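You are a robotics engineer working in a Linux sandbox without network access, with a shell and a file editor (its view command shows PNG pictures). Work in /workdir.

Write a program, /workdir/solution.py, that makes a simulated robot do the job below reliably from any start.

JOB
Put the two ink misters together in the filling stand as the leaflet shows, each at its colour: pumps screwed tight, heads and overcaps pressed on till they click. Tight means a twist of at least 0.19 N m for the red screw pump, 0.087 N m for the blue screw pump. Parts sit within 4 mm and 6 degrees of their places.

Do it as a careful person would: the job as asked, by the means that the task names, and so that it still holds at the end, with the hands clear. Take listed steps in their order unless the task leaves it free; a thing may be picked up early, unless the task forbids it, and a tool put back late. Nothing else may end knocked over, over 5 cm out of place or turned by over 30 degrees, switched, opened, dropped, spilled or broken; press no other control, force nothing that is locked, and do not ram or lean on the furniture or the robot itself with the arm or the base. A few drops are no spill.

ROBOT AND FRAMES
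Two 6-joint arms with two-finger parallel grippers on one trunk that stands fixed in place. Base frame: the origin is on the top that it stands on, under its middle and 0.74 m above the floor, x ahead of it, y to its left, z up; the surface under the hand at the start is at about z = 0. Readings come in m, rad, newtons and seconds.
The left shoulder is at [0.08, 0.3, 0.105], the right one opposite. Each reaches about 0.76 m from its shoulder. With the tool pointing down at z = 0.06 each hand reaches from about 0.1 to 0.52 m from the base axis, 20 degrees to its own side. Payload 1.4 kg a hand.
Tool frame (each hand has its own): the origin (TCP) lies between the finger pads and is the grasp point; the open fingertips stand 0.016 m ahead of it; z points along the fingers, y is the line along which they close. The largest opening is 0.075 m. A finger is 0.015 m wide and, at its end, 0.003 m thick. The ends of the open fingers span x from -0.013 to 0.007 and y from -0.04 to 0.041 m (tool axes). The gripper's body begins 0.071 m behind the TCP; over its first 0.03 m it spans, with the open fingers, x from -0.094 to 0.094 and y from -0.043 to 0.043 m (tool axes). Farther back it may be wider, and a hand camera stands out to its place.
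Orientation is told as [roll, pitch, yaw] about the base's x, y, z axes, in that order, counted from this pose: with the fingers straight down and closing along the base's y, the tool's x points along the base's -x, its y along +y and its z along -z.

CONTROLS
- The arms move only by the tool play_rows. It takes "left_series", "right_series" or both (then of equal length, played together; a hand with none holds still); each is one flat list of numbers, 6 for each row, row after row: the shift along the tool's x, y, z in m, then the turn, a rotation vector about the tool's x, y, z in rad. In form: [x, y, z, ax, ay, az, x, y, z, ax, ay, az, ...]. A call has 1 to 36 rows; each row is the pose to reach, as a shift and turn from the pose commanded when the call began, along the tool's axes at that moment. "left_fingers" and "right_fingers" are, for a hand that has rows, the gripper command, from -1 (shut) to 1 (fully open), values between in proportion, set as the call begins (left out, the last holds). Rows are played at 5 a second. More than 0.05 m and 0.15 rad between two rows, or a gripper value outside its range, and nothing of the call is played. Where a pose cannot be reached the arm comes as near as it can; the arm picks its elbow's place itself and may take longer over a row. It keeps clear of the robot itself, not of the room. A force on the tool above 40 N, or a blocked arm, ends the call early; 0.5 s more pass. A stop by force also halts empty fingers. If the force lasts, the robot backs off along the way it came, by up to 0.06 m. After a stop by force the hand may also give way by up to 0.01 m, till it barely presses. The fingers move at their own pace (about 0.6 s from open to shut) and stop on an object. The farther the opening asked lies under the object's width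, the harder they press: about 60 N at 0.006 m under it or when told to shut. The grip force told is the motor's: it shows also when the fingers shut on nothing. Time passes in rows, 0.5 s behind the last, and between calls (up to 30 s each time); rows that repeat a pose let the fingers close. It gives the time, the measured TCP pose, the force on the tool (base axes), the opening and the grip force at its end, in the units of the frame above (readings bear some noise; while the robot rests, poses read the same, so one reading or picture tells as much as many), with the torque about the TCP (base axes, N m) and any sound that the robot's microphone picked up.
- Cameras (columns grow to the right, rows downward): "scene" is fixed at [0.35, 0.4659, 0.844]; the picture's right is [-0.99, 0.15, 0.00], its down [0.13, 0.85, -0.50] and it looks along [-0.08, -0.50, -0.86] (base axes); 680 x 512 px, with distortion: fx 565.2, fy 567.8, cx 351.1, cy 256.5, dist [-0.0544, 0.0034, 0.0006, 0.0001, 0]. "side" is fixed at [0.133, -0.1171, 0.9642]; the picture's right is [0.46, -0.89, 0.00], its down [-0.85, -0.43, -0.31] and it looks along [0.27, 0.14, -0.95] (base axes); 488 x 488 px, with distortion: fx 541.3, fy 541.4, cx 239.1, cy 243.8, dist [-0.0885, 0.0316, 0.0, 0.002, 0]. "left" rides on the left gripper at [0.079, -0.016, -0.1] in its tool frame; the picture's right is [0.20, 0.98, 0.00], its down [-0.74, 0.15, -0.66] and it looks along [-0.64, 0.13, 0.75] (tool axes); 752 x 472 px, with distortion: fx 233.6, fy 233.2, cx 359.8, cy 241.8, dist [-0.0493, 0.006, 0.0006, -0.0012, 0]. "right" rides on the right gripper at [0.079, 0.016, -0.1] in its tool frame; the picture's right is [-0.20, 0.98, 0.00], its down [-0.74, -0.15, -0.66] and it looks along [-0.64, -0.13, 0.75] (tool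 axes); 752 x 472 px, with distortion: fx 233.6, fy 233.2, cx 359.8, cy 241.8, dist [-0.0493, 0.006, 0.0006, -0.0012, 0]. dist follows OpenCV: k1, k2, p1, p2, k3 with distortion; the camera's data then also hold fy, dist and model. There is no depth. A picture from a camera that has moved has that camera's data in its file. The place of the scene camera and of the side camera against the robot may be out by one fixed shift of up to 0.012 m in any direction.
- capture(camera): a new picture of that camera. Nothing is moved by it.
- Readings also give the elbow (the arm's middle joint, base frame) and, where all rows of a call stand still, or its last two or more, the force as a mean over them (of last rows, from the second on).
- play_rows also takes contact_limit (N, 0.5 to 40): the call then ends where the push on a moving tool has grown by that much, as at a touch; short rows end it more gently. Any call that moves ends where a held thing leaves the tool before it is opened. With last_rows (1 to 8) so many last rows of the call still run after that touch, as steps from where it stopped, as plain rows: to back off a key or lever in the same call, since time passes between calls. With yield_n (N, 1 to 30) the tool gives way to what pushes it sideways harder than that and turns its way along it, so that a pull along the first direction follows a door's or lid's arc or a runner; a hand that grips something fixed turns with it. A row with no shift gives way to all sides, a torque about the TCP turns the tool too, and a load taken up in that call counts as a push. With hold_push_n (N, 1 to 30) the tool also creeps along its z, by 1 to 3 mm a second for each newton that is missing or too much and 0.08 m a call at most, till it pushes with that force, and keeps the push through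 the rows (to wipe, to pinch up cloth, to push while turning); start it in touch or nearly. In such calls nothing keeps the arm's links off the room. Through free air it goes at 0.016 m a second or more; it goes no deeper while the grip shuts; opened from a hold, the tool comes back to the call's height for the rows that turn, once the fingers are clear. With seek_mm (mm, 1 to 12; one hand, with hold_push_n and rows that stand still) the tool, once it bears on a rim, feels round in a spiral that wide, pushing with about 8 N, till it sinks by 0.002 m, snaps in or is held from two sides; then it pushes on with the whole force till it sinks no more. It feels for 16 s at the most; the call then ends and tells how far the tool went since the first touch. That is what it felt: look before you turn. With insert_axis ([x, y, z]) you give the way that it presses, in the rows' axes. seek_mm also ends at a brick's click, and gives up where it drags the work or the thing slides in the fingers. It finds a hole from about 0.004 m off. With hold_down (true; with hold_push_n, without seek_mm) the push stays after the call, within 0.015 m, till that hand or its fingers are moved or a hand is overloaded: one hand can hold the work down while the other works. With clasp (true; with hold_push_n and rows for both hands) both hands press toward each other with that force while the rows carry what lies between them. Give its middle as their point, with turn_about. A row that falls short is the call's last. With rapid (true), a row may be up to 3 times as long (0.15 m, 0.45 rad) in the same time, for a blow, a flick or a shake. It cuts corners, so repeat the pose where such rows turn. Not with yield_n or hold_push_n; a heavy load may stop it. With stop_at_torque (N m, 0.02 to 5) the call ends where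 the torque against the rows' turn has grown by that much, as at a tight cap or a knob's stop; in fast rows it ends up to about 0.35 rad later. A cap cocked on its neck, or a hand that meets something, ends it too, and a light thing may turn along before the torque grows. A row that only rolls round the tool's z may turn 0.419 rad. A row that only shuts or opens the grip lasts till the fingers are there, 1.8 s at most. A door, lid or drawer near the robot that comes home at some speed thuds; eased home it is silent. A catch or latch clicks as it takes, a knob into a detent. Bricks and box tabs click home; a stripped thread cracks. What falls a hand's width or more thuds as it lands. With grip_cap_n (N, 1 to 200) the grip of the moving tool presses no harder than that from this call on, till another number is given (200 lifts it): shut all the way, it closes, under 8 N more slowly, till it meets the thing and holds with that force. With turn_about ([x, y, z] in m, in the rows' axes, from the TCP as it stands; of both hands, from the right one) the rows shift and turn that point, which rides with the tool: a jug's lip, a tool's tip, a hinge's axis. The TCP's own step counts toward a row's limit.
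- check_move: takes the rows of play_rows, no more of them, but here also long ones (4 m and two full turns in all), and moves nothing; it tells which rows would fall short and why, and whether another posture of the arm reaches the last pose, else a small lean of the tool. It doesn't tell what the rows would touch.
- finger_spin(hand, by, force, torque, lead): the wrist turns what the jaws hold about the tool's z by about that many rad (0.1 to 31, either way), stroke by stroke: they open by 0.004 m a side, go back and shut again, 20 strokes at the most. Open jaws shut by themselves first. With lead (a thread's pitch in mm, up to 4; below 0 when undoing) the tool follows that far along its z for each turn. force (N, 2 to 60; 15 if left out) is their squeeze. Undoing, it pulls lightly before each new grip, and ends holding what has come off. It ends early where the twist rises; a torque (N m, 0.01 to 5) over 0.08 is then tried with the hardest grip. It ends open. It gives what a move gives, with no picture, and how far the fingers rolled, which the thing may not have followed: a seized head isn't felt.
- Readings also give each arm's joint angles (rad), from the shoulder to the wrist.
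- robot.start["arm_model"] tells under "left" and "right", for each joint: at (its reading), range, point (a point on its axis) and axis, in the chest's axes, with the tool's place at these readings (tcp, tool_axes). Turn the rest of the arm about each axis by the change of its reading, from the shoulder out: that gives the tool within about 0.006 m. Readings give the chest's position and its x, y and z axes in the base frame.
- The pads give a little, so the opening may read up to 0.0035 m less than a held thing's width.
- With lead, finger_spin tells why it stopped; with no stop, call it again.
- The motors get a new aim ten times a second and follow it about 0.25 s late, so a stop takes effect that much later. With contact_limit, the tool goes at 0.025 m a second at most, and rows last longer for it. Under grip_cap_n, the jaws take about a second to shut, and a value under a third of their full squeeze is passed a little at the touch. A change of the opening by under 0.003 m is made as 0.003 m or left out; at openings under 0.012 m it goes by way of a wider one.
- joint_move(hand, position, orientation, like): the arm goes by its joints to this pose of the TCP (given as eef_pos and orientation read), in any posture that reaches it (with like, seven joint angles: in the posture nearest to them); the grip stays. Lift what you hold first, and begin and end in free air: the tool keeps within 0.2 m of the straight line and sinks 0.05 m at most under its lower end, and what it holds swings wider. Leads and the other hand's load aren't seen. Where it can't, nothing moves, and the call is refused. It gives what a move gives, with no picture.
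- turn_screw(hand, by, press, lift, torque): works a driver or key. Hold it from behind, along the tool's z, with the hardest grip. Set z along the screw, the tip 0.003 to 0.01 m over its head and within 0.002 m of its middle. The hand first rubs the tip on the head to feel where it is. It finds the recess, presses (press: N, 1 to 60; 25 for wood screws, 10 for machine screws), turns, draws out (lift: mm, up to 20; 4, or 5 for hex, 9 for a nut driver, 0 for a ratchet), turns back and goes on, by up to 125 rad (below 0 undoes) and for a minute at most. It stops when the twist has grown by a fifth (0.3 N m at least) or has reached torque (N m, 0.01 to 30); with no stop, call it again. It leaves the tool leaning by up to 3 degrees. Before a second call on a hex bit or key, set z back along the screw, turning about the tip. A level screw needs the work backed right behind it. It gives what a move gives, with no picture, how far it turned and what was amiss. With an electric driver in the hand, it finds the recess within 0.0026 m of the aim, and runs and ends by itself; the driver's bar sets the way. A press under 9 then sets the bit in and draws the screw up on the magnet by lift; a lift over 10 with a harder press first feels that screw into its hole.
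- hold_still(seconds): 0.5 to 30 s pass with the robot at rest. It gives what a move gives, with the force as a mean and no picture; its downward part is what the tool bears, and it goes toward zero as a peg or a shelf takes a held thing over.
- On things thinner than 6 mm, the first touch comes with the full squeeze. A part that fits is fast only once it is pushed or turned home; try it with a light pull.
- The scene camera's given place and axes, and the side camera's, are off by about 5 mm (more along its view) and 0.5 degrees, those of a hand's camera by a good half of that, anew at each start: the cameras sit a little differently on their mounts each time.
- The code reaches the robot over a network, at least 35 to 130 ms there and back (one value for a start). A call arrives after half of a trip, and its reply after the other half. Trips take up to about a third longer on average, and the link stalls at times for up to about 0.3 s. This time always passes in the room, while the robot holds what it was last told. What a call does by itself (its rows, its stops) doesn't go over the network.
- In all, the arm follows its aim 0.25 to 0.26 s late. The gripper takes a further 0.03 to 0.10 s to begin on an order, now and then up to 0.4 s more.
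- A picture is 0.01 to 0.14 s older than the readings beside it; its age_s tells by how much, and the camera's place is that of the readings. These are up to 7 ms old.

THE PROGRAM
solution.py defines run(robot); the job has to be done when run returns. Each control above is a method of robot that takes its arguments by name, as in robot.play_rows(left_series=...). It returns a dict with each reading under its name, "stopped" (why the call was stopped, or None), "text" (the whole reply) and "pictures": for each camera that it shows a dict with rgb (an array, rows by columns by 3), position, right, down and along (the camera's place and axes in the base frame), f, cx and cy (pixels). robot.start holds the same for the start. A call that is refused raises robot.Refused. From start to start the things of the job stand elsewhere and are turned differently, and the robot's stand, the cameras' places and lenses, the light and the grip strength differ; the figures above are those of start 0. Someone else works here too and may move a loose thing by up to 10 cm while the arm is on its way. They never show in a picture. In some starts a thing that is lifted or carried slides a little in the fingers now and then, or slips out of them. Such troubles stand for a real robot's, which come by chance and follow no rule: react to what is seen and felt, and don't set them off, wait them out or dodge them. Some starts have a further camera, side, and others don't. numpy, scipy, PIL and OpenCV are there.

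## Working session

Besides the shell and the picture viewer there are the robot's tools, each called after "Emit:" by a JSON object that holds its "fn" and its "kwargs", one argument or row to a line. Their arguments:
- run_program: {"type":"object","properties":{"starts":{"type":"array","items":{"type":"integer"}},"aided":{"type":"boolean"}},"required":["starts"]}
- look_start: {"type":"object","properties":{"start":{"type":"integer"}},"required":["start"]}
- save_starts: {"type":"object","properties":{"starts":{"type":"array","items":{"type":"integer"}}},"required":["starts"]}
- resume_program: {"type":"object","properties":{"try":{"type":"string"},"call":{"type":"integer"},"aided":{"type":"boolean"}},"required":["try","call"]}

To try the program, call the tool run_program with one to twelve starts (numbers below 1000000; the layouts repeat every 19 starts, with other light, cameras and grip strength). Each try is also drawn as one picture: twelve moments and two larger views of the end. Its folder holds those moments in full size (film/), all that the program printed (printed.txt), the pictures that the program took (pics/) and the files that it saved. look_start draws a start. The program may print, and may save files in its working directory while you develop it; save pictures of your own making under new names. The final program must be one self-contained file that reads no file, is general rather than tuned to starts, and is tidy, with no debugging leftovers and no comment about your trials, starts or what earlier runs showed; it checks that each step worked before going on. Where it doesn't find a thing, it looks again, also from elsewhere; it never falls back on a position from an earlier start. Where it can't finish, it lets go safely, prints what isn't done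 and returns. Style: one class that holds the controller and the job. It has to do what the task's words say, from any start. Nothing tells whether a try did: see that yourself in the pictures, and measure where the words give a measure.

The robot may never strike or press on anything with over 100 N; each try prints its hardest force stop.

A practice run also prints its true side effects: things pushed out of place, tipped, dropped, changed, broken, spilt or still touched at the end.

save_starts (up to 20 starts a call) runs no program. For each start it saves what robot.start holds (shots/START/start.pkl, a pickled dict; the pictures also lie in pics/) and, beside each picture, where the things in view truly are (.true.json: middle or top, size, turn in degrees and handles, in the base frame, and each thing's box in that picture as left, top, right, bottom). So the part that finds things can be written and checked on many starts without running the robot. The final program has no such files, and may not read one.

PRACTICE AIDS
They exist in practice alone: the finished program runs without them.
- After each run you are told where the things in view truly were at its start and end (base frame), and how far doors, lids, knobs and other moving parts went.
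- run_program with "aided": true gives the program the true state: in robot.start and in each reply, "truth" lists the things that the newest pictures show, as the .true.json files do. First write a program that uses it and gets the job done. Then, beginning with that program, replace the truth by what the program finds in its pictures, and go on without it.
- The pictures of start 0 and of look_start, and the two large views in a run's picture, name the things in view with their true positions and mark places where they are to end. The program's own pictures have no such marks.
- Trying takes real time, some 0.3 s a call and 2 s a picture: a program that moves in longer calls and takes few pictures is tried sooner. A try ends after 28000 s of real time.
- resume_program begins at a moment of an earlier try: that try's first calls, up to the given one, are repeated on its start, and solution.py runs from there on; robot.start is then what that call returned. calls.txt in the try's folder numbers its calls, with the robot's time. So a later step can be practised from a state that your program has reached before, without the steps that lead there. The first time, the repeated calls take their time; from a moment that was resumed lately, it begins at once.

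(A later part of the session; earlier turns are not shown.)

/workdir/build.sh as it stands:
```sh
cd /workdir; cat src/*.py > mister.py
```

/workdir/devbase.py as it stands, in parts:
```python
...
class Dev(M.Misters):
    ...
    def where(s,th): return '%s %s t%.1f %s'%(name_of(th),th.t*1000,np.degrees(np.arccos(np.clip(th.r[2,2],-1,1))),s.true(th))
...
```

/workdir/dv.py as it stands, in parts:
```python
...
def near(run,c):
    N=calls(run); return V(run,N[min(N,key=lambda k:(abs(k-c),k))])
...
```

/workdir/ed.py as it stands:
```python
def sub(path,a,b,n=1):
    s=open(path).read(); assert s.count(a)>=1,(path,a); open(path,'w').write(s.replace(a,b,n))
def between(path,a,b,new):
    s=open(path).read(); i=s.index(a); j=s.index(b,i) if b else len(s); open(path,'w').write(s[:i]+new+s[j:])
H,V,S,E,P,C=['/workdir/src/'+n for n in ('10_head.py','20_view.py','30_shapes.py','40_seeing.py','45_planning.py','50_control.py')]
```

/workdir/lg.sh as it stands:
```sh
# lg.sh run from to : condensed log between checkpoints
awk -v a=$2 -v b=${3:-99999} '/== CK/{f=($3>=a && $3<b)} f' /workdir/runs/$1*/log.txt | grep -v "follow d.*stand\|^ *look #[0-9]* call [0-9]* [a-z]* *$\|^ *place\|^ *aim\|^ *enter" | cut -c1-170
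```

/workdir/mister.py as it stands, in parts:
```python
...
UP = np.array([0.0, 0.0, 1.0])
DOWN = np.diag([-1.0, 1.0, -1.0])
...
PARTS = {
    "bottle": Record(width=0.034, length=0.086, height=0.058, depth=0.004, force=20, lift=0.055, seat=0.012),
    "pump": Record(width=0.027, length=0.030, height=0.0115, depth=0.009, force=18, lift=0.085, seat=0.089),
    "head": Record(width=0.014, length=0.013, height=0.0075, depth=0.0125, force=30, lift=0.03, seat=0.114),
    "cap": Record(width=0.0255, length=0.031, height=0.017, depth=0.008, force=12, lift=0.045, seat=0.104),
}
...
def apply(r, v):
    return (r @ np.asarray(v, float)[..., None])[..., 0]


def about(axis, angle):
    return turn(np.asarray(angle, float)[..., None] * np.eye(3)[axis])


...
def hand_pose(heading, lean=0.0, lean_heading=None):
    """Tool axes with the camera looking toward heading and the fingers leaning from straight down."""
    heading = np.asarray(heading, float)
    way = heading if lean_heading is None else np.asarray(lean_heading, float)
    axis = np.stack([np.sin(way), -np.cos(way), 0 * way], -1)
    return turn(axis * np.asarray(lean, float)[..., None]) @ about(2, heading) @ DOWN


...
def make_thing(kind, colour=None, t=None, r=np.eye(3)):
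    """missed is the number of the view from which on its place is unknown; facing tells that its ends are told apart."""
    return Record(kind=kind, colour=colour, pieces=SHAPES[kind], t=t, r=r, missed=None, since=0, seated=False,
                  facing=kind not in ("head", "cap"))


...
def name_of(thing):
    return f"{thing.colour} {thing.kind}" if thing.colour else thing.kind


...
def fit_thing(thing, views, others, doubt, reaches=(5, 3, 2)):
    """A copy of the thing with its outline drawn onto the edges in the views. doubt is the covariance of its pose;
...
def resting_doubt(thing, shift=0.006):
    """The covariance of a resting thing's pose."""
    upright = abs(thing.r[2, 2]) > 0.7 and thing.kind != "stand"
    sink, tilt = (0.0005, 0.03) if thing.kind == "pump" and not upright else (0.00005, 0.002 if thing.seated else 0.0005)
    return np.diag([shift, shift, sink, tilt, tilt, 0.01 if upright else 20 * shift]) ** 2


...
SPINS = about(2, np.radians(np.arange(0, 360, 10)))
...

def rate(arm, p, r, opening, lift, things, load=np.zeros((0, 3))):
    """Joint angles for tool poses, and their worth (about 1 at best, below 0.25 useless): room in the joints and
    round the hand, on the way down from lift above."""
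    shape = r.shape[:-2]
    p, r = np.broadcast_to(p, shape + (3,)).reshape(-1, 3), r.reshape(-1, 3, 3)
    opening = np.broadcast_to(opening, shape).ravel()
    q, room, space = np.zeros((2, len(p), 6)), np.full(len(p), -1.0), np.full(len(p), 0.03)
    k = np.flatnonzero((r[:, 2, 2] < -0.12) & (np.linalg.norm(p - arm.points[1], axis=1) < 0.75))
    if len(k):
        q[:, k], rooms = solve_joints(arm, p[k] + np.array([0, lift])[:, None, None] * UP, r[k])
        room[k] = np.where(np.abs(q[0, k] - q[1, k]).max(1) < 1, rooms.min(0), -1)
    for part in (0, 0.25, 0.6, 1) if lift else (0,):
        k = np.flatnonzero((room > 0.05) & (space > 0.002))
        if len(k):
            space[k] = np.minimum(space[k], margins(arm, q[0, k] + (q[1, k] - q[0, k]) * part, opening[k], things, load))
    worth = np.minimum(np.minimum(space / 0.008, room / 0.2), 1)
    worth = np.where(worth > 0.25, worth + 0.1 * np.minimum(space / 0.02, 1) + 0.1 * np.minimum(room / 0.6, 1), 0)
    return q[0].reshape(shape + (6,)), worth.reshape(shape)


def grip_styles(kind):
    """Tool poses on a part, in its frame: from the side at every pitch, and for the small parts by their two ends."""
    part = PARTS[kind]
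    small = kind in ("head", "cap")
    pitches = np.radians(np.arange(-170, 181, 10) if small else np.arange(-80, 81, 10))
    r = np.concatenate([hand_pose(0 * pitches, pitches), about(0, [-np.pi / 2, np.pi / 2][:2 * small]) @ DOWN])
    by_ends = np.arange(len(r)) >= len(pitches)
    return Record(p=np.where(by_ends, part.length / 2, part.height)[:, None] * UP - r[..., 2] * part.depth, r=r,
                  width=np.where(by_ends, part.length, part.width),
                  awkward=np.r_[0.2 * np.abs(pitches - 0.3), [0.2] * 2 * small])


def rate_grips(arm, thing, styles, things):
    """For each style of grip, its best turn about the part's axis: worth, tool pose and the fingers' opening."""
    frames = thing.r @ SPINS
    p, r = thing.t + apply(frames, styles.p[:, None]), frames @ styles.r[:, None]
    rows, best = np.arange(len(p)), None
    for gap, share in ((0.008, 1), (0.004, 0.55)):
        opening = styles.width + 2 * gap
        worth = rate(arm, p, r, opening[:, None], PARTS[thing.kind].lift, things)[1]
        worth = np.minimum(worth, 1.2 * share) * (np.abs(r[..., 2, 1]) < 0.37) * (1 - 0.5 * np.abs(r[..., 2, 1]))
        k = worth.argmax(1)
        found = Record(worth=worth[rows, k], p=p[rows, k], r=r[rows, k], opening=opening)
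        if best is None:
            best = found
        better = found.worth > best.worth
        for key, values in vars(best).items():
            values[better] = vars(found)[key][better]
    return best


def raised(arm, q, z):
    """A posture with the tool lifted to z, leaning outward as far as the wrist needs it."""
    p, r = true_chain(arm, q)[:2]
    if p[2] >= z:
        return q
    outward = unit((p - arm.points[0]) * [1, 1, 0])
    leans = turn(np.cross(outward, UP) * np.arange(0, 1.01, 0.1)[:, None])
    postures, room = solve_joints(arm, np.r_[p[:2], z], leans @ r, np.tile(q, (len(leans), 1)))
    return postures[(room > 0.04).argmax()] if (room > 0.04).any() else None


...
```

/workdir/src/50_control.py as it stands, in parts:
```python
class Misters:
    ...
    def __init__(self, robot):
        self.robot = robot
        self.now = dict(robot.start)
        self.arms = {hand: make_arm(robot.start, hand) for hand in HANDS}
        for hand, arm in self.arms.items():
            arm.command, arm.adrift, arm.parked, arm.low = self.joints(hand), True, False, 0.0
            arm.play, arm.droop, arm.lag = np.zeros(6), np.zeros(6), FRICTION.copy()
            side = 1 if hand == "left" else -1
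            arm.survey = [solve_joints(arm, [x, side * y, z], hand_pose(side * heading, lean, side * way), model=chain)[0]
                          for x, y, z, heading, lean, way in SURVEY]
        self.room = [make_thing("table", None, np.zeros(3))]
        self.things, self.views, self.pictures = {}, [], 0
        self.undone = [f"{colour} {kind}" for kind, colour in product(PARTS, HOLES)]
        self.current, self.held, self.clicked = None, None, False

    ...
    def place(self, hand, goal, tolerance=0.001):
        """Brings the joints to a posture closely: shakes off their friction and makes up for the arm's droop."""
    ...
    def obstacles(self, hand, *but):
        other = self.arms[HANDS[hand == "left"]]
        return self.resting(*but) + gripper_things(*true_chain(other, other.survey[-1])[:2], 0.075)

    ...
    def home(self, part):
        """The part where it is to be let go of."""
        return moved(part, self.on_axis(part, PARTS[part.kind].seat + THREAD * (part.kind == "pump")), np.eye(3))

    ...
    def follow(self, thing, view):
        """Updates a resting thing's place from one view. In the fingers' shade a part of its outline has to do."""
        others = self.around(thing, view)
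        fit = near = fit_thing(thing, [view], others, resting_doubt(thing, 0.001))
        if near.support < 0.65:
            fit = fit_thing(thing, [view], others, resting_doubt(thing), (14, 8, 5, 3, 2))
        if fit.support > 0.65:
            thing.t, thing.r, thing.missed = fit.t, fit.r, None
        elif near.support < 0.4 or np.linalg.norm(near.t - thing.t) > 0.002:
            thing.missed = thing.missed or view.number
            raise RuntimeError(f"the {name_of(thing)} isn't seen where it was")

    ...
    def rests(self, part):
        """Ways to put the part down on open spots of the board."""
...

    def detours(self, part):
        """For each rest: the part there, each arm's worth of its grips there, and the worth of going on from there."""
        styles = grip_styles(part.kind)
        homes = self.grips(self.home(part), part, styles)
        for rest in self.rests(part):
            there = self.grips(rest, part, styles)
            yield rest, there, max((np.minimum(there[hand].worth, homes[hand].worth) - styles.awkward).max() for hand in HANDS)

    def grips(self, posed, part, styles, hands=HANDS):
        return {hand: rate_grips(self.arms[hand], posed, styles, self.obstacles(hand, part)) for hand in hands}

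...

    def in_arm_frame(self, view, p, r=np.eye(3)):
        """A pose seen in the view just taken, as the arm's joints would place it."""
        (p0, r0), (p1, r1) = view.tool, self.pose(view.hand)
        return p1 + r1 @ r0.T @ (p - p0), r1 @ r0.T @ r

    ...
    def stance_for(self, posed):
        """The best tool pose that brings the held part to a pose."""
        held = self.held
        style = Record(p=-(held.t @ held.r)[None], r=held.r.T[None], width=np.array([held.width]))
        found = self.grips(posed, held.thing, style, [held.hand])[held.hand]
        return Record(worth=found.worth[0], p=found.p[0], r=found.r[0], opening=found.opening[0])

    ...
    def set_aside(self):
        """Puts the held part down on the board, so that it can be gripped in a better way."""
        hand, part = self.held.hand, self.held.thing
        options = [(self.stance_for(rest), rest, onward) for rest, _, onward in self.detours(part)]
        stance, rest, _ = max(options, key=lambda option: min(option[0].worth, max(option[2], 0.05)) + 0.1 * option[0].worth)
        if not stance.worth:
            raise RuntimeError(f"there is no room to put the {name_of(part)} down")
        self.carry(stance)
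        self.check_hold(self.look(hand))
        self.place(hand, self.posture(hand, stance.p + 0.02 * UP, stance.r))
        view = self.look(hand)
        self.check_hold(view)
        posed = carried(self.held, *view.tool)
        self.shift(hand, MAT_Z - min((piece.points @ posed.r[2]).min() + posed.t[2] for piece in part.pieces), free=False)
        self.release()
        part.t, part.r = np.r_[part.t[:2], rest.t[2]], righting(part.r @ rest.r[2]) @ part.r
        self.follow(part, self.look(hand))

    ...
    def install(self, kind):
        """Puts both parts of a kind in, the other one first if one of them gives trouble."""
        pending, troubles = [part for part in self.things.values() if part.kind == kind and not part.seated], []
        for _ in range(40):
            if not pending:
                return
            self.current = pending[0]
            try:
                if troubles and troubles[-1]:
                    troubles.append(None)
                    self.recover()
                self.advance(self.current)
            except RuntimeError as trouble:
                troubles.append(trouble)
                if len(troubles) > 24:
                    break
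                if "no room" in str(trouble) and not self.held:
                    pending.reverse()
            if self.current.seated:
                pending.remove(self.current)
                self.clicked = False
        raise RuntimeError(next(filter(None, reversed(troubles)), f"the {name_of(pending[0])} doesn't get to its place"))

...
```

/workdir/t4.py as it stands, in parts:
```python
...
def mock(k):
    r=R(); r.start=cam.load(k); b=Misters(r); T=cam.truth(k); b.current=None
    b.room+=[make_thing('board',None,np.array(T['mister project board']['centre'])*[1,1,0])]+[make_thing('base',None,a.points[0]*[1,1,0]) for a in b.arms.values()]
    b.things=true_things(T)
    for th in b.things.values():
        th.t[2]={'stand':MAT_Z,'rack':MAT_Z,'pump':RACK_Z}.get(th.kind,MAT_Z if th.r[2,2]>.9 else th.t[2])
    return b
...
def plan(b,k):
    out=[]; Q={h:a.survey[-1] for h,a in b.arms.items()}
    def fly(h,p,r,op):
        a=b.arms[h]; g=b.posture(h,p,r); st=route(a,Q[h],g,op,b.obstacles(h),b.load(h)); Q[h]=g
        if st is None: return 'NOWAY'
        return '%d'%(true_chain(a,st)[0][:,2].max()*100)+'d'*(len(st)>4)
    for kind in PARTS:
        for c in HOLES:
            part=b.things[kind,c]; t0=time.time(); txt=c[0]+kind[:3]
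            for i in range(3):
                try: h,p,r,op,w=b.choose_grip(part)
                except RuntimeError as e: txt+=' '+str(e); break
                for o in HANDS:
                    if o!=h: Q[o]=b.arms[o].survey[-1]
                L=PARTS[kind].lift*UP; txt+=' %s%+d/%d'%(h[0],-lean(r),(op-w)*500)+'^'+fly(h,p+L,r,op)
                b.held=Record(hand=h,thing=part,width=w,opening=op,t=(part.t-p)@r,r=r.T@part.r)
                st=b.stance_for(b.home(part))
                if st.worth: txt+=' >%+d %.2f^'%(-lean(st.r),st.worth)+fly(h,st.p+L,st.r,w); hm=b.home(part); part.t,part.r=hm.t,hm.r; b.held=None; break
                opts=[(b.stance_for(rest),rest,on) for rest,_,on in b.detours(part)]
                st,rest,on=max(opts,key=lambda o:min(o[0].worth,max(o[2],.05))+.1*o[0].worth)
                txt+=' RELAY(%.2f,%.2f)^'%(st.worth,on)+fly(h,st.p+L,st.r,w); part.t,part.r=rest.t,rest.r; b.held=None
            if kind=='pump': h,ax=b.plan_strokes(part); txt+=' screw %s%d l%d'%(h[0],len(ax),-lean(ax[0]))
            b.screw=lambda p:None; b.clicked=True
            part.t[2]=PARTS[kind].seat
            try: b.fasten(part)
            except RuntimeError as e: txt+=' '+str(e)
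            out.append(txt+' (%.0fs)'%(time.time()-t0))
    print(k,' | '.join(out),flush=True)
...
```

```bash
cd /workdir && sh lg.sh 032_start2 108 165 | cut -c1-150; sh lg.sh 032_start2 403 424
```

```text
== CK 108 t=252 real 251 red pump
put
 fly 109 right . p [316.3  46.1 193.5] l29 F [2.8 1.8 1.5] Mz 0.04 op 25.7 g14
   hold sup 0.79 /60 red pump [319.   48.1 174.6] t1.3 TRUE [319.4  47.9 174.5] t1 y-59
   follow d [ 0.1 -0.3  0. ] sup 0.88 red bottle [320.   45.6  12. ] t0.0 TRUE [320.2  46.2  12. ] t0 y-111
   glide 111 err [-0.9  0.4 -0.2] p [315.4  42.7 185.2] l31 F [1.2 3.1 1.7] Mz 0.01 op 25.7 g14
   hold sup 0.88 /57 red pump [319.8  45.1 168.2] t0.8 TRUE [320.4  44.9 167.5] t1 y-59
   follow d [ 0.1 -0.1  0. ] sup 0.90 red bottle [320.2  45.5  12. ] t0.0 TRUE [320.2  46.2  12. ] t0 y-111
  swing 116 right [38.  -0.4 72.5] 0.01621 p [318.6  44.8 171.3] l29 F [-0.3 -0.7  0.2] Mz -0.01 op 25.4 g18
   hold sup 0.83 /58 red pump [320.9  47.  152.4] t1.3 TRUE [320.4  46.9 152.5] t1 y-59
   follow d [-0. -0.  0.] sup 0.89 red bottle [320.1  45.4  12. ] t0.1 TRUE [320.2  46.2  12. ] t0 y-111
   glide 119 err [-1.2 -0.6 -3.3] p [316.2  42.2 119.5] l31 F [1.6 2.4 1.4] Mz 0.0 op 25.4 g18
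   hold sup 0.82 /49 red pump [319.4  46.  103.2] t0.8 TRUE [319.4  45.9 103.5] t1 y-59
   follow d [-0. -0.  0.] sup 0.87 red bottle [320.1  45.4  12. ] t0.1 TRUE [320.2  46.2  12. ] t0 y-111
   hold sup 0.80 /48 red pump [319.8  46.4 103.3] t0.8 TRUE [320.4  45.9 103.5] t1 y-58
   follow d [0. 0. 0.] sup 0.86 red bottle [320.2  45.4  12. ] t0.1 TRUE [320.2  46.2  12. ] t0 y-111
  swing 126 right [ 6.6 -0.5 18. ] 0.01033 p [317.2  43.4 117.1] l30 F [-0.4 -1.3  0.7] Mz 0.0 op 25.4 g18
  push 127 right . 7 p [317.5  42.7 115.9] l30 F [0.2 0.7 9.2] Mz 0.0 op 25.4 g17
  push 128 right . 0 p [318.2  43.3 117.3] l30 F [-0.1  1.   1.7] Mz -0.04 op 25.4 g17
  swing 130 right [ 6.6 -0.5 18. ] -0.008 p [317.7  43.3 126.8] l32 F [ 1.2  0.9 -0.3] Mz -0.03 op 25.4 g17
   hold sup 0.82 /54 red pump [320.7  46.2 107.8] t1.6 TRUE [321.4  46.9 107.5] t1 y-58
   follow d [0.  0.1 0. ] sup 0.87 red bottle [320.2  45.5  12. ] t0.1 TRUE [320.2  46.2  12. ] t0 y-111
   hold sup 0.80 /47 red pump [319.   44.9 104.4] t0.9 TRUE [319.4  44.9 104.5] t1 y-58
   follow d [-0.1  0.1  0. ] sup 0.88 red bottle [320.2  45.6  12. ] t0.1 TRUE [320.2  46.2  12. ] t0 y-111
  swing 136 right [ 6.5 -0.5 18.1] 0.01137 p [316.5  43.3 116.2] l30 F [-1.3 -1.6  1.9] Mz -0.01 op 25.4 g17
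  push 137 right . 7 p [316.8  45.1 115.9] l31 F [ 0.7 -0.1  9.2] Mz 0.01 op 25.4 g17
  push 138 right . 0 p [317.9  45.2 117. ] l31 F [-0.7  0.3  1.1] Mz 0.02 op 25.4 g17
  swing 140 right [ 6.5 -0.5 18.1] -0.008 p [318.3  44.3 123.3] l32 F [ 0.1  0.5 -0.8] Mz -0.03 op 25.4 g17
   hold sup 0.84 /43 red pump [321.6  46.8 104.6] t1.6 TRUE [322.5  46.7 104.5] t2 y-58
   follow d [0.2 0.2 0. ] sup 0.88 red bottle [320.3  45.8  12. ] t0.1 TRUE [321.2  46.2  12. ] t0 y-110
   hold sup 0.85 /42 red pump [319.5  46.7 102.5] t0.6 TRUE [320.4  46.9 102.5] t1 y-58
   follow d [0.  0.1 0. ] sup 0.87 red bottle [320.3  45.9  12. ] t0.1 TRUE [321.2  46.2  12. ] t0 y-110
   hold sup 0.85 /44 red pump [321.9  47.  103.4] t0.8 TRUE [322.4  46.9 103.5] t1 y-58
   follow d [ 0.  -0.1  0. ] sup 0.88 red bottle [320.3  45.7  12. ] t0.1 TRUE [321.2  46.2  12. ] t0 y-110
  swing 149 right [ 6.7 -0.3 18.1] 0.01044 p [319.1  44.8 116.4] l30 F [-1.  -2.4  1.2] Mz 0.03 op 25.4 g18
  push 150 right . 7 p [318.2  44.5 115.6] l30 F [-0.1  0.4  9.2] Mz 0.01 op 25.4 g17
  push 151 right . 0 p [319.5  45.  117.3] l30 F [-0.3 -0.6  0.3] Mz 0.02 op 25.4 g17
  swing 153 right [ 6.7 -0.3 18.1] -0.008 p [319.4  44.8 124.2] l31 F [ 1.2  1.1 -0.4] Mz -0.01 op 25.4 g16
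   hold sup 0.81 /49 red pump [322.2  47.5 105.1] t1.1 TRUE [322.4  47.9 105.5] t1 y-58
   follow d [0.2 0.3 0. ] sup 0.88 red bottle [320.6  46.1  12.1] t0.1 TRUE [321.2  46.2  12. ] t0 y-110
   hold sup 0.82 /47 red pump [320.1  46.5 104.1] t0.9 TRUE [320.4  46.9 104.5] t1 y-58
   follow d [0.1 0.  0. ] sup 0.87 red bottle [320.7  46.1  12.1] t0.1 TRUE [321.2  46.2  12. ] t0 y-110
  swing 159 right [ 6.7 -0.5 18.2] 0.01109 p [317.5  44.4 113.6] l30 F [-1.2 -2.4  0.3] Mz 0.01 op 25.4 g18
  push 160 right . 7 p [317.4  43.7 112.4] l30 F [ 0.8 -1.2  7.6] Mz 0.01 op 25.4 g17
  push 161 right . 0 p [318.9  43.5 113.7] l30 F [ 0.2 -0.3  1.3] Mz 0.01 op 25.4 g16
 release
  grip 163 right 0.043 p [317.6  44.5 113.7] l30 F [ 0.1 -0.3 -0.8] Mz 0.02 op 43.4 g0
  glide 164 err [-0.2 -0.1  1.2] p [317.4  44.4 199.7] l30 F [-2.1 -3.  -2.4] Mz -0.02 op 43.4 g0
 follow d [-0.7 -0.4 -0. ] sup 0.88 red bottle [319.9  45.7  12.1] t0.1 TRUE [320.2  46.2  12. ] t0 y-112
 inspect sup 0.84/45 red pump [320.1  45.7  95.4] t0.1 TRUE [320.2  46.2  94.5] t0 y-58 REL 0
== CK 403 t=1034 real 830 red cap
put
 fly 405 left . p [327.2  53.2 166.2] l79 F [ 1.8 -0.1  0.9] Mz 0.05 op 25.2 g12
   look #109 call 406 left UNGAUGED 
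   hold SLID [ 0.7  0.3 -1.3] [ 0.1 -0.3  0.1] sup 0.74 /51 red cap [327.1  48.3 147.8] t1.1 TRUE [327.2  46.9 149.5] t1 y76
   follow d [0. 0. 0.] sup 0.64 0.64 red bottle [320.1  44.6  12.1] t0.1 TRUE [321.2  44.2  12. ] t0 y74
!!  the red bottle isn't seen where it was
recover
== CK 406 t=1043 real 838 red cap
look_at [320.4  49.   91.7]
 fly 407 left . p [297.6  73.  181.9] l34 F [1.1 0.  0.9] Mz -0.03 op 25.2 g12
found red bottle [320.4  44.9  12. ] t0.0 TRUE [321.2  44.2  12. ] t0 y74
put
 fly 409 left . p [321.1  49.2 172.4] l79 F [-0.2 -1.2  1.7] Mz 0.02 op 25.2 g12
   look #111 call 410 left UNGAUGED 
   hold sup 0.78 /51 red cap [321.5  43.7 154.2] t0.3 TRUE [321.2  41.2 155.5] t0 y75
   follow d [ 1.   0.1 -0. ] sup 0.68 red bottle [321.4  45.   12. ] t0.0 TRUE [321.2  44.2  12. ] t0 y74
   glide 411 err [ 1.2 -0.1 -0.1] p [321.3  50.7 151. ] l80 F [0.1 0.6 1. ] Mz -0.02 op 25.2 g12
   hold sup 0.71 /45 red cap [320.   45.  133.4] t1.1 TRUE [320.2  43.9 134.5] t1 y75
   follow d [-0.7 -0.1  0. ] sup 0.76 red bottle [320.7  44.9  12. ] t0.1 TRUE [321.2  44.2  12. ] t0 y74
  swing 415 left [17.4  0.2  8.9] 0.01337 p [321.5  50.8 140.4] l79 F [-0.9 -0.1 -0.1] Mz 0.02 op 25.2 g11
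   hold sup 0.66 0.67 0.67 0.50 0.28 /44 red cap [320.7  44.5 121.8] t1.0 TRUE [321.2  43.9 122.5] t1 y75
   follow d [-0.2  0.   0. ] sup 0.80 red bottle [320.6  45.   12. ] t0.1 TRUE [321.2  44.2  12. ] t0 y74
   hold sup 0.71 /43 red cap [320.4  45.2 117.6] t1.3 TRUE [320.2  43.9 118.5] t1 y75
   follow d [0.2 0.2 0. ] sup 0.82 red bottle [320.8  45.2  12.1] t0.1 TRUE [321.2  44.2  12. ] t0 y74
  swing 420 left [17.5  0.1  8.9] 0.01464 p [321.8  51.6 123.3] l79 F [-0.8  0.2  0.8] Mz 0.04 op 25.2 g12
 release
  grip 422 left 0.0415 p [320.5  50.2 123.1] l79 F [-2.1  0.6  1. ] Mz -0.01 op 41.3 g0
  glide 423 err [ 1.   0.5 -1.2] p [321.5  50.7 166.2] l79 F [ 0.5 -1.  -1.9] Mz 0.02 op 41.3 g0
 follow d [-0.  -0.3  0. ] sup 0.74 red bottle [320.7  45.   12.1] t0.1 TRUE [321.2  44.2  12. ] t0 y74
 inspect sup 0.85/50 red cap [320.7  44.7 105.2] t0.1 TRUE [321.2  44.2 105.5] t0 y75 
```

```bash
cd /workdir && python3 - <<'X'
from ed import *
sub(C,"if near.support < 0.65:","if near.support < 0.65:")
sub(C,"if fit.support > 0.65:\n            thing.t","if fit.support > 0.58:\n            thing.t")
X
sh build.sh; (OMP_NUM_THREADS=1 python3 t4.py 1 4 5 6 7 8 9 10 > p1.txt 2>&1 &  OMP_NUM_THREADS=1 python3 t4.py 11 12 13 14 15 16 17 18 > p2.txt 2>&1; wait); cat p1.txt p2.txt
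```

```text
Still running in the background as job /tmp/bash_jobs.1000/f4aa040d720d (pid 5636).
```

```bash
cd /workdir && sleep 45; cat p1.txt p2.txt; pgrep -f t4.py
```

```text
1 rbot r+20/8^16 >+20 1.18^17 (4s) | bbot l+29/8^16 >+29 1.20^14 (5s) | rpum r+20/7^18 >+20 0.98^23 screw r17 l14 (7s) | bpum r+29/4^19 >+29 1.12^19 screw l21 l14 (6s) | rhea r+20/3^19 >+20 1.06^16 (5s) | bhea l+10/8^16 >+10 1.02^16 (4s) | rcap l+9/7^16 >-80 0.87^22 (4s) | bcap l+29/7^24d >-59 1.08^17 (4s)
4 rbot l+20/8^16 >+20 1.19^14 (5s) | bbot l+20/8^14 >+20 1.19^14 (6s) | rpum r+29/4^18 >+29 1.09^20 screw l21 l14 (5s) | bpum r+20/7^19 >+20 0.72^19 screw l21 l14 (5s) | rhea l+10/8^16 >+10 1.08^16 (5s) | bhea l+10/8^16 >+10 1.03^17 (5s) | rcap l-9/7^17 >+80 1.10^17 (4s) | bcap l+0/8^16 RELAY(0.76,0.63)^13 r-9/7^16 >+80 1.16^20 (84s)
5 rbot l+20/8^16 >+20 1.18^13 (11s) | bbot l+20/8^14 >+20 1.19^14 (10s) | rpum r+29/7^18 >+29 1.13^23 screw l18 l20 (9s) | bpum r+20/7^19 >+20 0.65^22 screw l21 l14 (9s) | rhea l+29/3^16 >+29 0.99^16 (7s) | bhea l+10/8^16 >+10 1.04^16 (5s) | rcap l-9/7^16 >+80 1.12^20 (4s) | bcap l+39/7^17 >-50 1.11^17 (6s)
6 rbot l+29/8^16 >+29 1.20^14 (4s) | bbot l+20/8^14 >+20 1.17^20 (5s) | rpum r+29/4^18 >+29 1.13^23 screw l20 l14 (4s) | bpum r+20/7^19 >+20 1.09^19 screw r20 l14 (5s) | rhea r+20/3^19 >+20 1.04^16 (4s) | bhea l+20/3^16 >+20 1.04^16 (4s) | rcap l-9/7^16 >+80 1.14^20 (4s) | bcap r+0/7^16 RELAY(0.95,0.60)^13 r-9/7^13 >+80 1.14^20 (100s)
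7 rbot l+29/8^16 >+29 1.20^14 (9s) | bbot r+20/8^16 >+20 1.18^13 (7s) | rpum r+20/7^18 >+20 1.10^23 screw r21 l14 (8s) | bpum r+20/7^19 >+20 0.63^19 screw l21 l14 (6s) | rhea r+10/8^19 >+10 0.98^16 (6s) | bhea l+10/8^16 >+10 1.03^16 (8s) | rcap r+49/7^NOWAY >-40 1.10^25d (6s) | bcap l+39/7^16 >-49 1.11^17 (3s)
8 rbot r+29/8^16 >+29 1.20^13 (5s) | bbot l+20/8^16 >+20 1.19^14 (6s) | rpum r+29/7^18 >+29 1.12^23 screw r16 l25 (5s) | bpum r+29/4^19 >+29 1.12^23 screw l21 l14 (5s) | rhea r+20/8^19 >+20 1.04^16 (5s) | bhea l+10/8^16 >+10 0.74^16 (5s) | rcap l+29/7^16 >+29 1.14^17 (4s) | bcap l+39/4^17 >-49 1.11^23 (3s)
9 rbot l+20/8^16 >+20 1.19^14 (5s) | bbot l+20/8^14 >+20 1.19^20 (6s) | rpum l+70/7^18 >+70 1.14^19 screw l21 l14 (6s) | bpum r+29/7^18 >+29 1.13^19 screw l21 l14 (6s) | rhea l+10/8^16 >+10 1.08^16 (7s) | bhea l+10/8^17 >+10 0.82^16 (6s) | rcap l-9/7^16 >+80 1.11^16 (6s) | bcap l+9/7^16 >-80 0.84^23 (5s)
10 rbot l+20/8^16 >+20 1.19^14 (7s) | bbot l+20/8^14 >+20 1.19^14 (10s) | rpum r+29/7^18 >+29 1.13^23 screw l21 l14 (7s) | bpum r+20/7^19 >+20 1.07^19 screw l21 l14 (11s) | rhea l+10/8^16 >+10 0.74^16 (11s) | bhea l+10/8^16 >+10 1.08^16 (9s) | rcap l-9/7^16 >+80 1.14^16 (6s) | bcap l-20/4^16 RELAY(0.98,0.62)^13 l-9/7^13 >+80 1.11^16 (84s)
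11 rbot r+20/8^16 >+20 1.19^14 (7s) | bbot l+20/8^16 >+20 1.17^14 (7s) | rpum r+20/7^18 >+20 1.10^23 screw r21 l14 (5s) | bpum r+20/7^19 >+20 1.10^19 screw r21 l14 (5s) | rhea r+10/8^19 >+10 0.78^16 (6s) | bhea there is no room to grip the blue head the blue head sits badly (46s) | rcap l-9/7^16 >+80 1.14^20 (5s) | bcap r+39/4^16 >-50 1.11^17 (4s)
12 rbot l+20/8^16 >+20 1.19^14 (5s) | bbot l+20/8^14 >+20 1.19^14 (5s) | rpum r+29/4^18 >+29 1.12^23 screw l21 l14 (5s) | bpum r+29/4^19 >+29 1.11^19 screw l21 l14 (7s) | rhea l+10/8^16 >+10 1.08^16 (7s) | bhea l+10/8^16 >+10 0.89^16 (5s) | rcap l-9/7^16 >+80 1.10^16 (5s) | bcap l+40/8^16 RELAY(0.97,0.59)^22d l-9/7^13 >+80 1.12^19 (90s)
13 rbot l+20/8^16 >+20 1.19^14 (5s) | bbot l+20/8^14 >+20 1.17^17 (5s) | rpum r+29/4^18 >+29 1.13^23 screw l20 l14 (4s) | bpum r+20/7^19 >+20 1.09^19 screw r20 l14 (5s) | rhea r+20/3^19 >+20 1.04^16 (4s) | bhea l+20/3^16 >+20 1.04^16 (5s) | rcap l-9/7^16 >+80 1.14^19 (4s) | bcap r+0/4^16 RELAY(0.91,0.60)^13 r-9/7^13 >+80 1.14^20 (95s)
14 rbot l+20/8^16 >+20 1.19^14 (5s) | bbot l+20/8^14 >+20 1.19^14 (6s) | rpum r+20/7^18 >+20 1.10^23 screw r21 l14 (5s) | bpum r+20/7^19 >+20 0.90^19 screw l21 l14 (5s) | rhea r+10/8^19 >+10 1.06^16 (6s) | bhea l+10/8^16 >+10 1.08^16 (8s) | rcap l-9/7^16 >+80 0.69^17 (5s) | bcap l+30/8^20 RELAY(0.99,0.62)^13 l-9/7^13 >+80 1.11^16 (93s)
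15 rbot l+29/8^16 >+29 1.20^14 (4s) | bbot l+20/8^14 >+20 1.17^19 (7s) | rpum r+29/4^18 >+29 1.13^23 screw l20 l14 (6s) | bpum r+20/7^19 >+20 1.09^19 screw r20 l14 (10s) | rhea r+20/3^19 >+20 1.04^16 (9s) | bhea r+10/3^16 >+10 0.69^17 (10s) | rcap l+20/7^16 >+20 1.11^17 (8s) | bcap l+39/7^17 >-49 1.09^19 (4s)
16 rbot l+20/8^16 >+20 1.19^13 (10s) | bbot l+20/8^14 >+20 1.19^14 (5s) | rpum r+20/7^18 >+20 0.96^23 screw l21 l14 (7s) | bpum r+20/7^19 >+20 0.96^19 screw l21 l14 (7s) | rhea l+10/8^16 >+10 1.08^16 (5s) | bhea l+10/8^16 >+10 0.95^16 (4s) | rcap l+20/7^16 >+20 1.11^17 (4s) | bcap l+20/7^17 >-70 0.94^20 (4s)
5643
```

```bash
cd /workdir && sleep 20; tail -2 p2.txt; python3 - <<'E'
from t4 import *
b=mock(11); st=b.things['stand',None]; print('stand',st.t*1000,np.degrees(np.arctan2(st.r[1,0],st.r[0,0])))
for k,t in b.things.items(): print(k,t.t*1000,(t.t-st.t)@st.r*1000)
E
```

```text
16 rbot l+20/8^16 >+20 1.19^13 (10s) | bbot l+20/8^14 >+20 1.19^14 (5s) | rpum r+20/7^18 >+20 0.96^23 screw l21 l14 (7s) | bpum r+20/7^19 >+20 0.96^19 screw l21 l14 (7s) | rhea l+10/8^16 >+10 1.08^16 (5s) | bhea l+10/8^16 >+10 0.95^16 (4s) | rcap l+20/7^16 >+20 1.11^17 (4s) | bcap l+20/7^17 >-70 0.94^20 (4s)
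17 rbot r+29/8^16 >+29 1.20^13 (4s) | bbot l+20/8^16 >+20 1.19^16 (6s) | rpum r+29/4^18 >+29 1.12^23 screw l21 l14 (5s) | bpum r+20/7^19 >+20 0.82^19 screw l21 l14 (5s) | rhea l+10/8^23 >+10 1.05^23 (8s) | bhea l+10/8^16 >+10 1.08^16 (6s) | rcap l+20/7^16 >-70 0.94^19 (4s) | bcap r+0/8^16 RELAY(0.99,0.63)^13 r-9/7^13 >+80 1.15^20 (77s)
stand [267. -51.   8.] -91.0
('stand', None) [267. -51.   8.] [0. 0. 0.]
('bottle', 'red') [418. -20.   8.] [-33.63 150.44   0.  ]
('bottle', 'blue') [395. 100.   8.] [-153.21  125.35    0.  ]
('pump', 'red') [ 363. -325.   82.] [272.28 100.77  74.  ]
('head', 'red') [ 263. -236.    8.] [185.04  -0.77   0.  ]
('cap', 'red') [298.44 141.51  21.  ] [-193.03   28.08   13.  ]
('pump', 'blue') [ 364. -259.   82.] [206.28 100.62  74.  ]
('head', 'blue') [317. -22.   8.] [-29.87  49.49   0.  ]
('cap', 'blue') [349.02 -83.71  21.  ] [31.28 82.58 13.  ]
('rack', None) [ 364. -292.    8.] [239.27 101.19   0.  ]
```

Emit:
{"fn": "look_start", "kwargs": {
  "start": 11
}}

```text
time_s: 0.0
left_eef_pos: [0.3976, 0.2945, 0.1144]
left_orientation: [-0.012, 0.01, 0.007]
left_force: [-0.1, 0.4, 0.1]
left_moment: [-0.01, 0.0, 0.02]
left_opening: 0.0751
left_grip_force: 0.1
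left_joint angles: [0.009, 0.438, 0.0, 1.333, 1.381, 1.559, 0.016]
left_elbow: [0.192, 0.2989, 0.3441]
right_eef_pos: [0.3982, -0.2949, 0.1219]
right_orientation: [0.01, 0.02, -0.005]
right_force: [0.1, -0.5, 0.1]
right_moment: [0.0, 0.0, 0.01]
right_opening: 0.0751
right_grip_force: 0.0
right_joint angles: [0.007, 0.452, 0.0, 1.283, 1.426, 1.56, 0.014]
right_elbow: [0.1949, -0.2991, 0.3421]
chest position: [0.0, -0.0001, 0.105]
chest axes: [[1.0, 0.0, 0.0], [0.0, 1.0, 0.0], [0.0, 0.0, 1.0]]
pictures: runs/033_start11/pics/000_scene.png, runs/033_start11/pics/000_right.png, runs/033_start11/pics/000_left.png, runs/033_start11/pics/000_side.png
```

View /workdir/runs/033_start11/pics/000_scene.png

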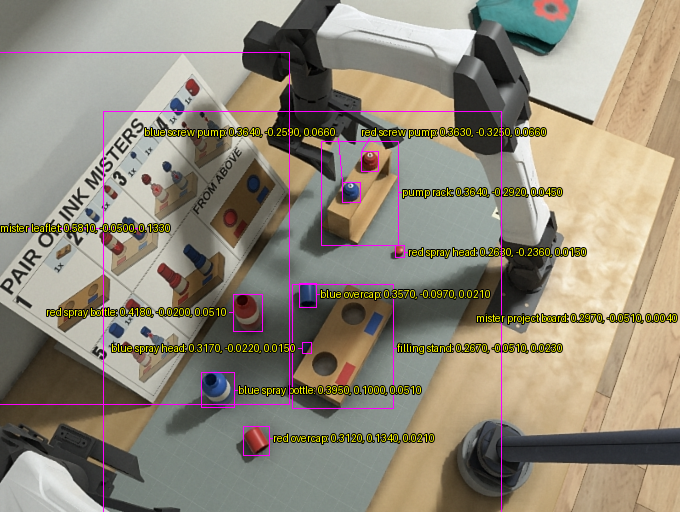

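```bash
cd /workdir && python3 - <<'X'
from ed import *
sub(P,"def rate(arm, p, r, opening, lift, things, load=np.zeros((0, 3))):","def rate(arm, p, r, opening, lift, things, load=np.zeros((0, 3)), wanted=True):")
sub(P,"k = np.flatnonzero((r[:, 2, 2] < -0.12) &","k = np.flatnonzero(np.ravel(wanted) & (r[:, 2, 2] < -0.12) &")
between(P,"def grip_styles(kind):","def raised(",'''def grip_styles(kind):
    """Tool poses on a part, in its frame: from the side at every pitch, and for the small parts also by their two ends
    and off the middle of the pads."""
    part = PARTS[kind]
    small = kind in ("head", "cap")
    pitches = np.radians(np.arange(-170, 181, 10) if small else np.arange(-80, 81, 10))
    r = np.concatenate([hand_pose(0 * pitches, pitches), about(0, [-np.pi / 2, np.pi / 2][:2 * small]) @ DOWN])
    by_ends = np.arange(len(r)) >= len(pitches)
    p = np.where(by_ends, part.length / 2, part.height)[:, None] * UP - r[..., 2] * part.depth
    awkward = np.r_[0.2 * np.abs(pitches - 0.3), [0.2] * 2 * small]
    shifts = (0, -0.003, 0.003) if kind == "head" else (0,)
    return Record(p=np.vstack([p + shift * r[..., 0] for shift in shifts]), r=np.vstack([r] * len(shifts)),
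                  width=np.tile(np.where(by_ends, part.length, part.width), len(shifts)),
                  awkward=np.concatenate([awkward + 100 * abs(shift) for shift in shifts]))


def rate_grips(arm, thing, styles, things, limit):
    """For each style of grip, its best turn about the part's axis: worth (up to limit), tool pose and opening."""
    frames = thing.r @ SPINS
    p, r = thing.t + apply(frames, styles.p[:, None]), frames @ styles.r[:, None]
    rows, skew = np.arange(len(p)), np.abs(r[..., 2, 1])
    best = Record(worth=np.zeros(len(p)), p=p[:, 0], r=r[:, 0], opening=styles.width)
    for gap, share in ((0.008, 1.2), (0.004, 0.66)):
        opening, most = styles.width + 2 * gap, np.minimum(limit, share)
        worth = rate(arm, p, r, opening[:, None], PARTS[thing.kind].lift, things,
                     wanted=(skew < 0.37) & (best.worth < most)[:, None])[1] * (1 - 0.5 * skew)
        k = worth.argmax(1)
        found = Record(worth=np.minimum(worth[rows, k], most), p=p[rows, k], r=r[rows, k], opening=opening)
        better = found.worth > best.worth
        for key, values in vars(found).items():
            values[~better] = vars(best)[key][~better]
        best = found
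    return best


''')
between(C,"    def detours(self, part):","    def in_arm_frame",'''    def grips(self, hand, posed, part, styles, limit=9.0):
        return rate_grips(self.arms[hand], posed, styles, self.obstacles(hand, part), limit)

    def detours(self, part):
        """The rests of the part, each with the worth of the best grip that takes it on from there to its place."""
        styles = grip_styles(part.kind)
        homes = {hand: self.grips(hand, self.home(part), part, styles).worth for hand in HANDS}
        return [(rest, max(max((self.grips(hand, rest, part, styles, homes[hand]).worth - styles.awkward).max(), 0.05)
                           for hand in HANDS)) for rest in self.rests(part)]

    def choose_grip(self, part):
        """A grip that also suits the part's place, or else a rest on the way. Grips that gave trouble count less."""
        styles = grip_styles(part.kind)
        picks = {hand: self.grips(hand, part, part, styles) for hand in HANDS}

        def options(posed, cost):
            for hand, pick in picks.items():
                worth = self.grips(hand, posed, part, styles, pick.worth).worth
                yield from ((worth[k] - styles.awkward[k] - cost - 0.25 * part.troubles.count((hand, k)), hand, k)
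                            for k in np.flatnonzero(worth))

        found = list(options(self.home(part), 0))
        if max(found, default=(-9,))[0] < 0.2 and any(pick.worth.any() for pick in picks.values()):
            found += [option for rest, onward in self.detours(part) for option in options(rest, 0.9 - min(onward, 0.6))]
        if not found:
            raise RuntimeError(f"there is no room to grip the {name_of(part)}")
        _, hand, k = max(found)
        self.choice = hand, k
        return hand, picks[hand].p[k], picks[hand].r[k], picks[hand].opening[k], styles.width[k]

''')
sub(C,"found = self.grips(posed, held.thing, style, [held.hand])[held.hand]","found = self.grips(held.hand, posed, held.thing, style)")
sub(C,"""for rest, _, onward in self.detours(part)]""","""for rest, onward in self.detours(part)]""")
sub(C,"min(option[0].worth, max(option[2], 0.05))","min(option[0].worth, option[2])")
sub(C,"if not stance.worth:\n            return self.set_aside()","if not stance.worth or part.troubles.count(self.choice) > 2:\n            part.facing = part.kind not in (\"head\", \"cap\") or not stance.worth\n            return self.set_aside()")
sub(C,"self.current, self.held, self.clicked = None, None, False","self.current, self.choice, self.held, self.clicked = None, None, None, False")
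sub(C,"                troubles.append(trouble)\n","                troubles.append(trouble)\n                self.current.troubles.append(self.choice)\n")
sub(S,"seated=False,\n","seated=False,\n                  troubles=[],")
sub(S,"troubles=[],                  facing","troubles=[], facing")
sub(C,"""        fit = near = fit_thing(thing, [view], others, resting_doubt(thing, 0.001))
""","""        fit = near = fit_thing(thing, [view], others, resting_doubt(thing, 0.001))
        if near.expected < 12:
            return
""")
sub('t4.py',"for rest,_,on in b.detours","for rest,on in b.detours")
sub('t4.py',"            b.screw=lambda","            b.undone=[name_of(part)]; b.screw=lambda")
X
sh build.sh; (OMP_NUM_THREADS=1 python3 t4.py 11 4 7 18 > p1.txt 2>&1 &  OMP_NUM_THREADS=1 python3 t4.py 0 10 12 14 > p2.txt 2>&1; wait); cat p1.txt p2.txt | cut -d'|' -f5-
```

```text
 rhea r+10/8^19 >+10 0.78^16 (6s) | bhea r-10/3^17 >-10 0.83^16 (39s) | rcap l-9/7^16 >+80 1.14^17 (1s) | bcap r+39/4^16 >-50 1.11^19 (1s)
 rhea l+10/8^16 >+10 1.08^16 (11s) | bhea l+10/8^16 >+10 1.03^17 (8s) | rcap l-9/7^17 >+80 1.10^17 (1s) | bcap l+0/8^16 RELAY(0.76,0.63)^13 r-9/7^16 >+80 1.16^20 (26s)
 rhea r+10/8^19 >+10 0.98^16 (11s) | bhea l+10/8^16 >+10 1.03^16 (8s) | rcap r+49/7^NOWAY >-40 1.10^25d (2s) | bcap l+39/7^16 >-49 1.11^17 (1s)
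 rhea l+10/8^16 >+10 0.97^16 (14s) | bhea l+29/3^16 >+29 0.99^16 (9s) | rcap l+20/7^16 >-70 0.94^19 (3s) | bcap l-9/4^25 >+80 1.15^16 (12s)
 rhea l+10/8^16 >+10 1.08^16 (7s) | bhea l+20/3^16 >+20 1.06^16 (6s) | rcap l-9/7^17 >+80 1.12^16 (1s) | bcap l+40/8^16 RELAY(0.85,0.59)^14 l-9/7^13 >+80 1.13^20 (25s)
 rhea l+10/8^16 >+10 0.74^16 (12s) | bhea l+10/8^16 >+10 1.08^16 (9s) | rcap l-9/7^16 >+80 1.14^16 (1s) | bcap l-20/4^16 RELAY(0.98,0.62)^13 l-9/7^13 >+80 1.11^16 (26s)
 rhea l+10/8^16 >+10 1.08^16 (8s) | bhea l+10/8^16 >+10 0.89^16 (5s) | rcap l-9/7^16 >+80 1.10^16 (1s) | bcap l+40/8^16 RELAY(0.97,0.59)^22d l-9/7^13 >+80 1.12^19 (23s)
 rhea r+10/8^19 >+10 1.06^16 (7s) | bhea l+10/8^16 >+10 1.08^16 (7s) | rcap l-9/7^16 >+80 0.69^17 (1s) | bcap r+0/8^16 RELAY(0.67,0.61)^13 l-9/7^16 >+80 1.11^17 (21s)
```

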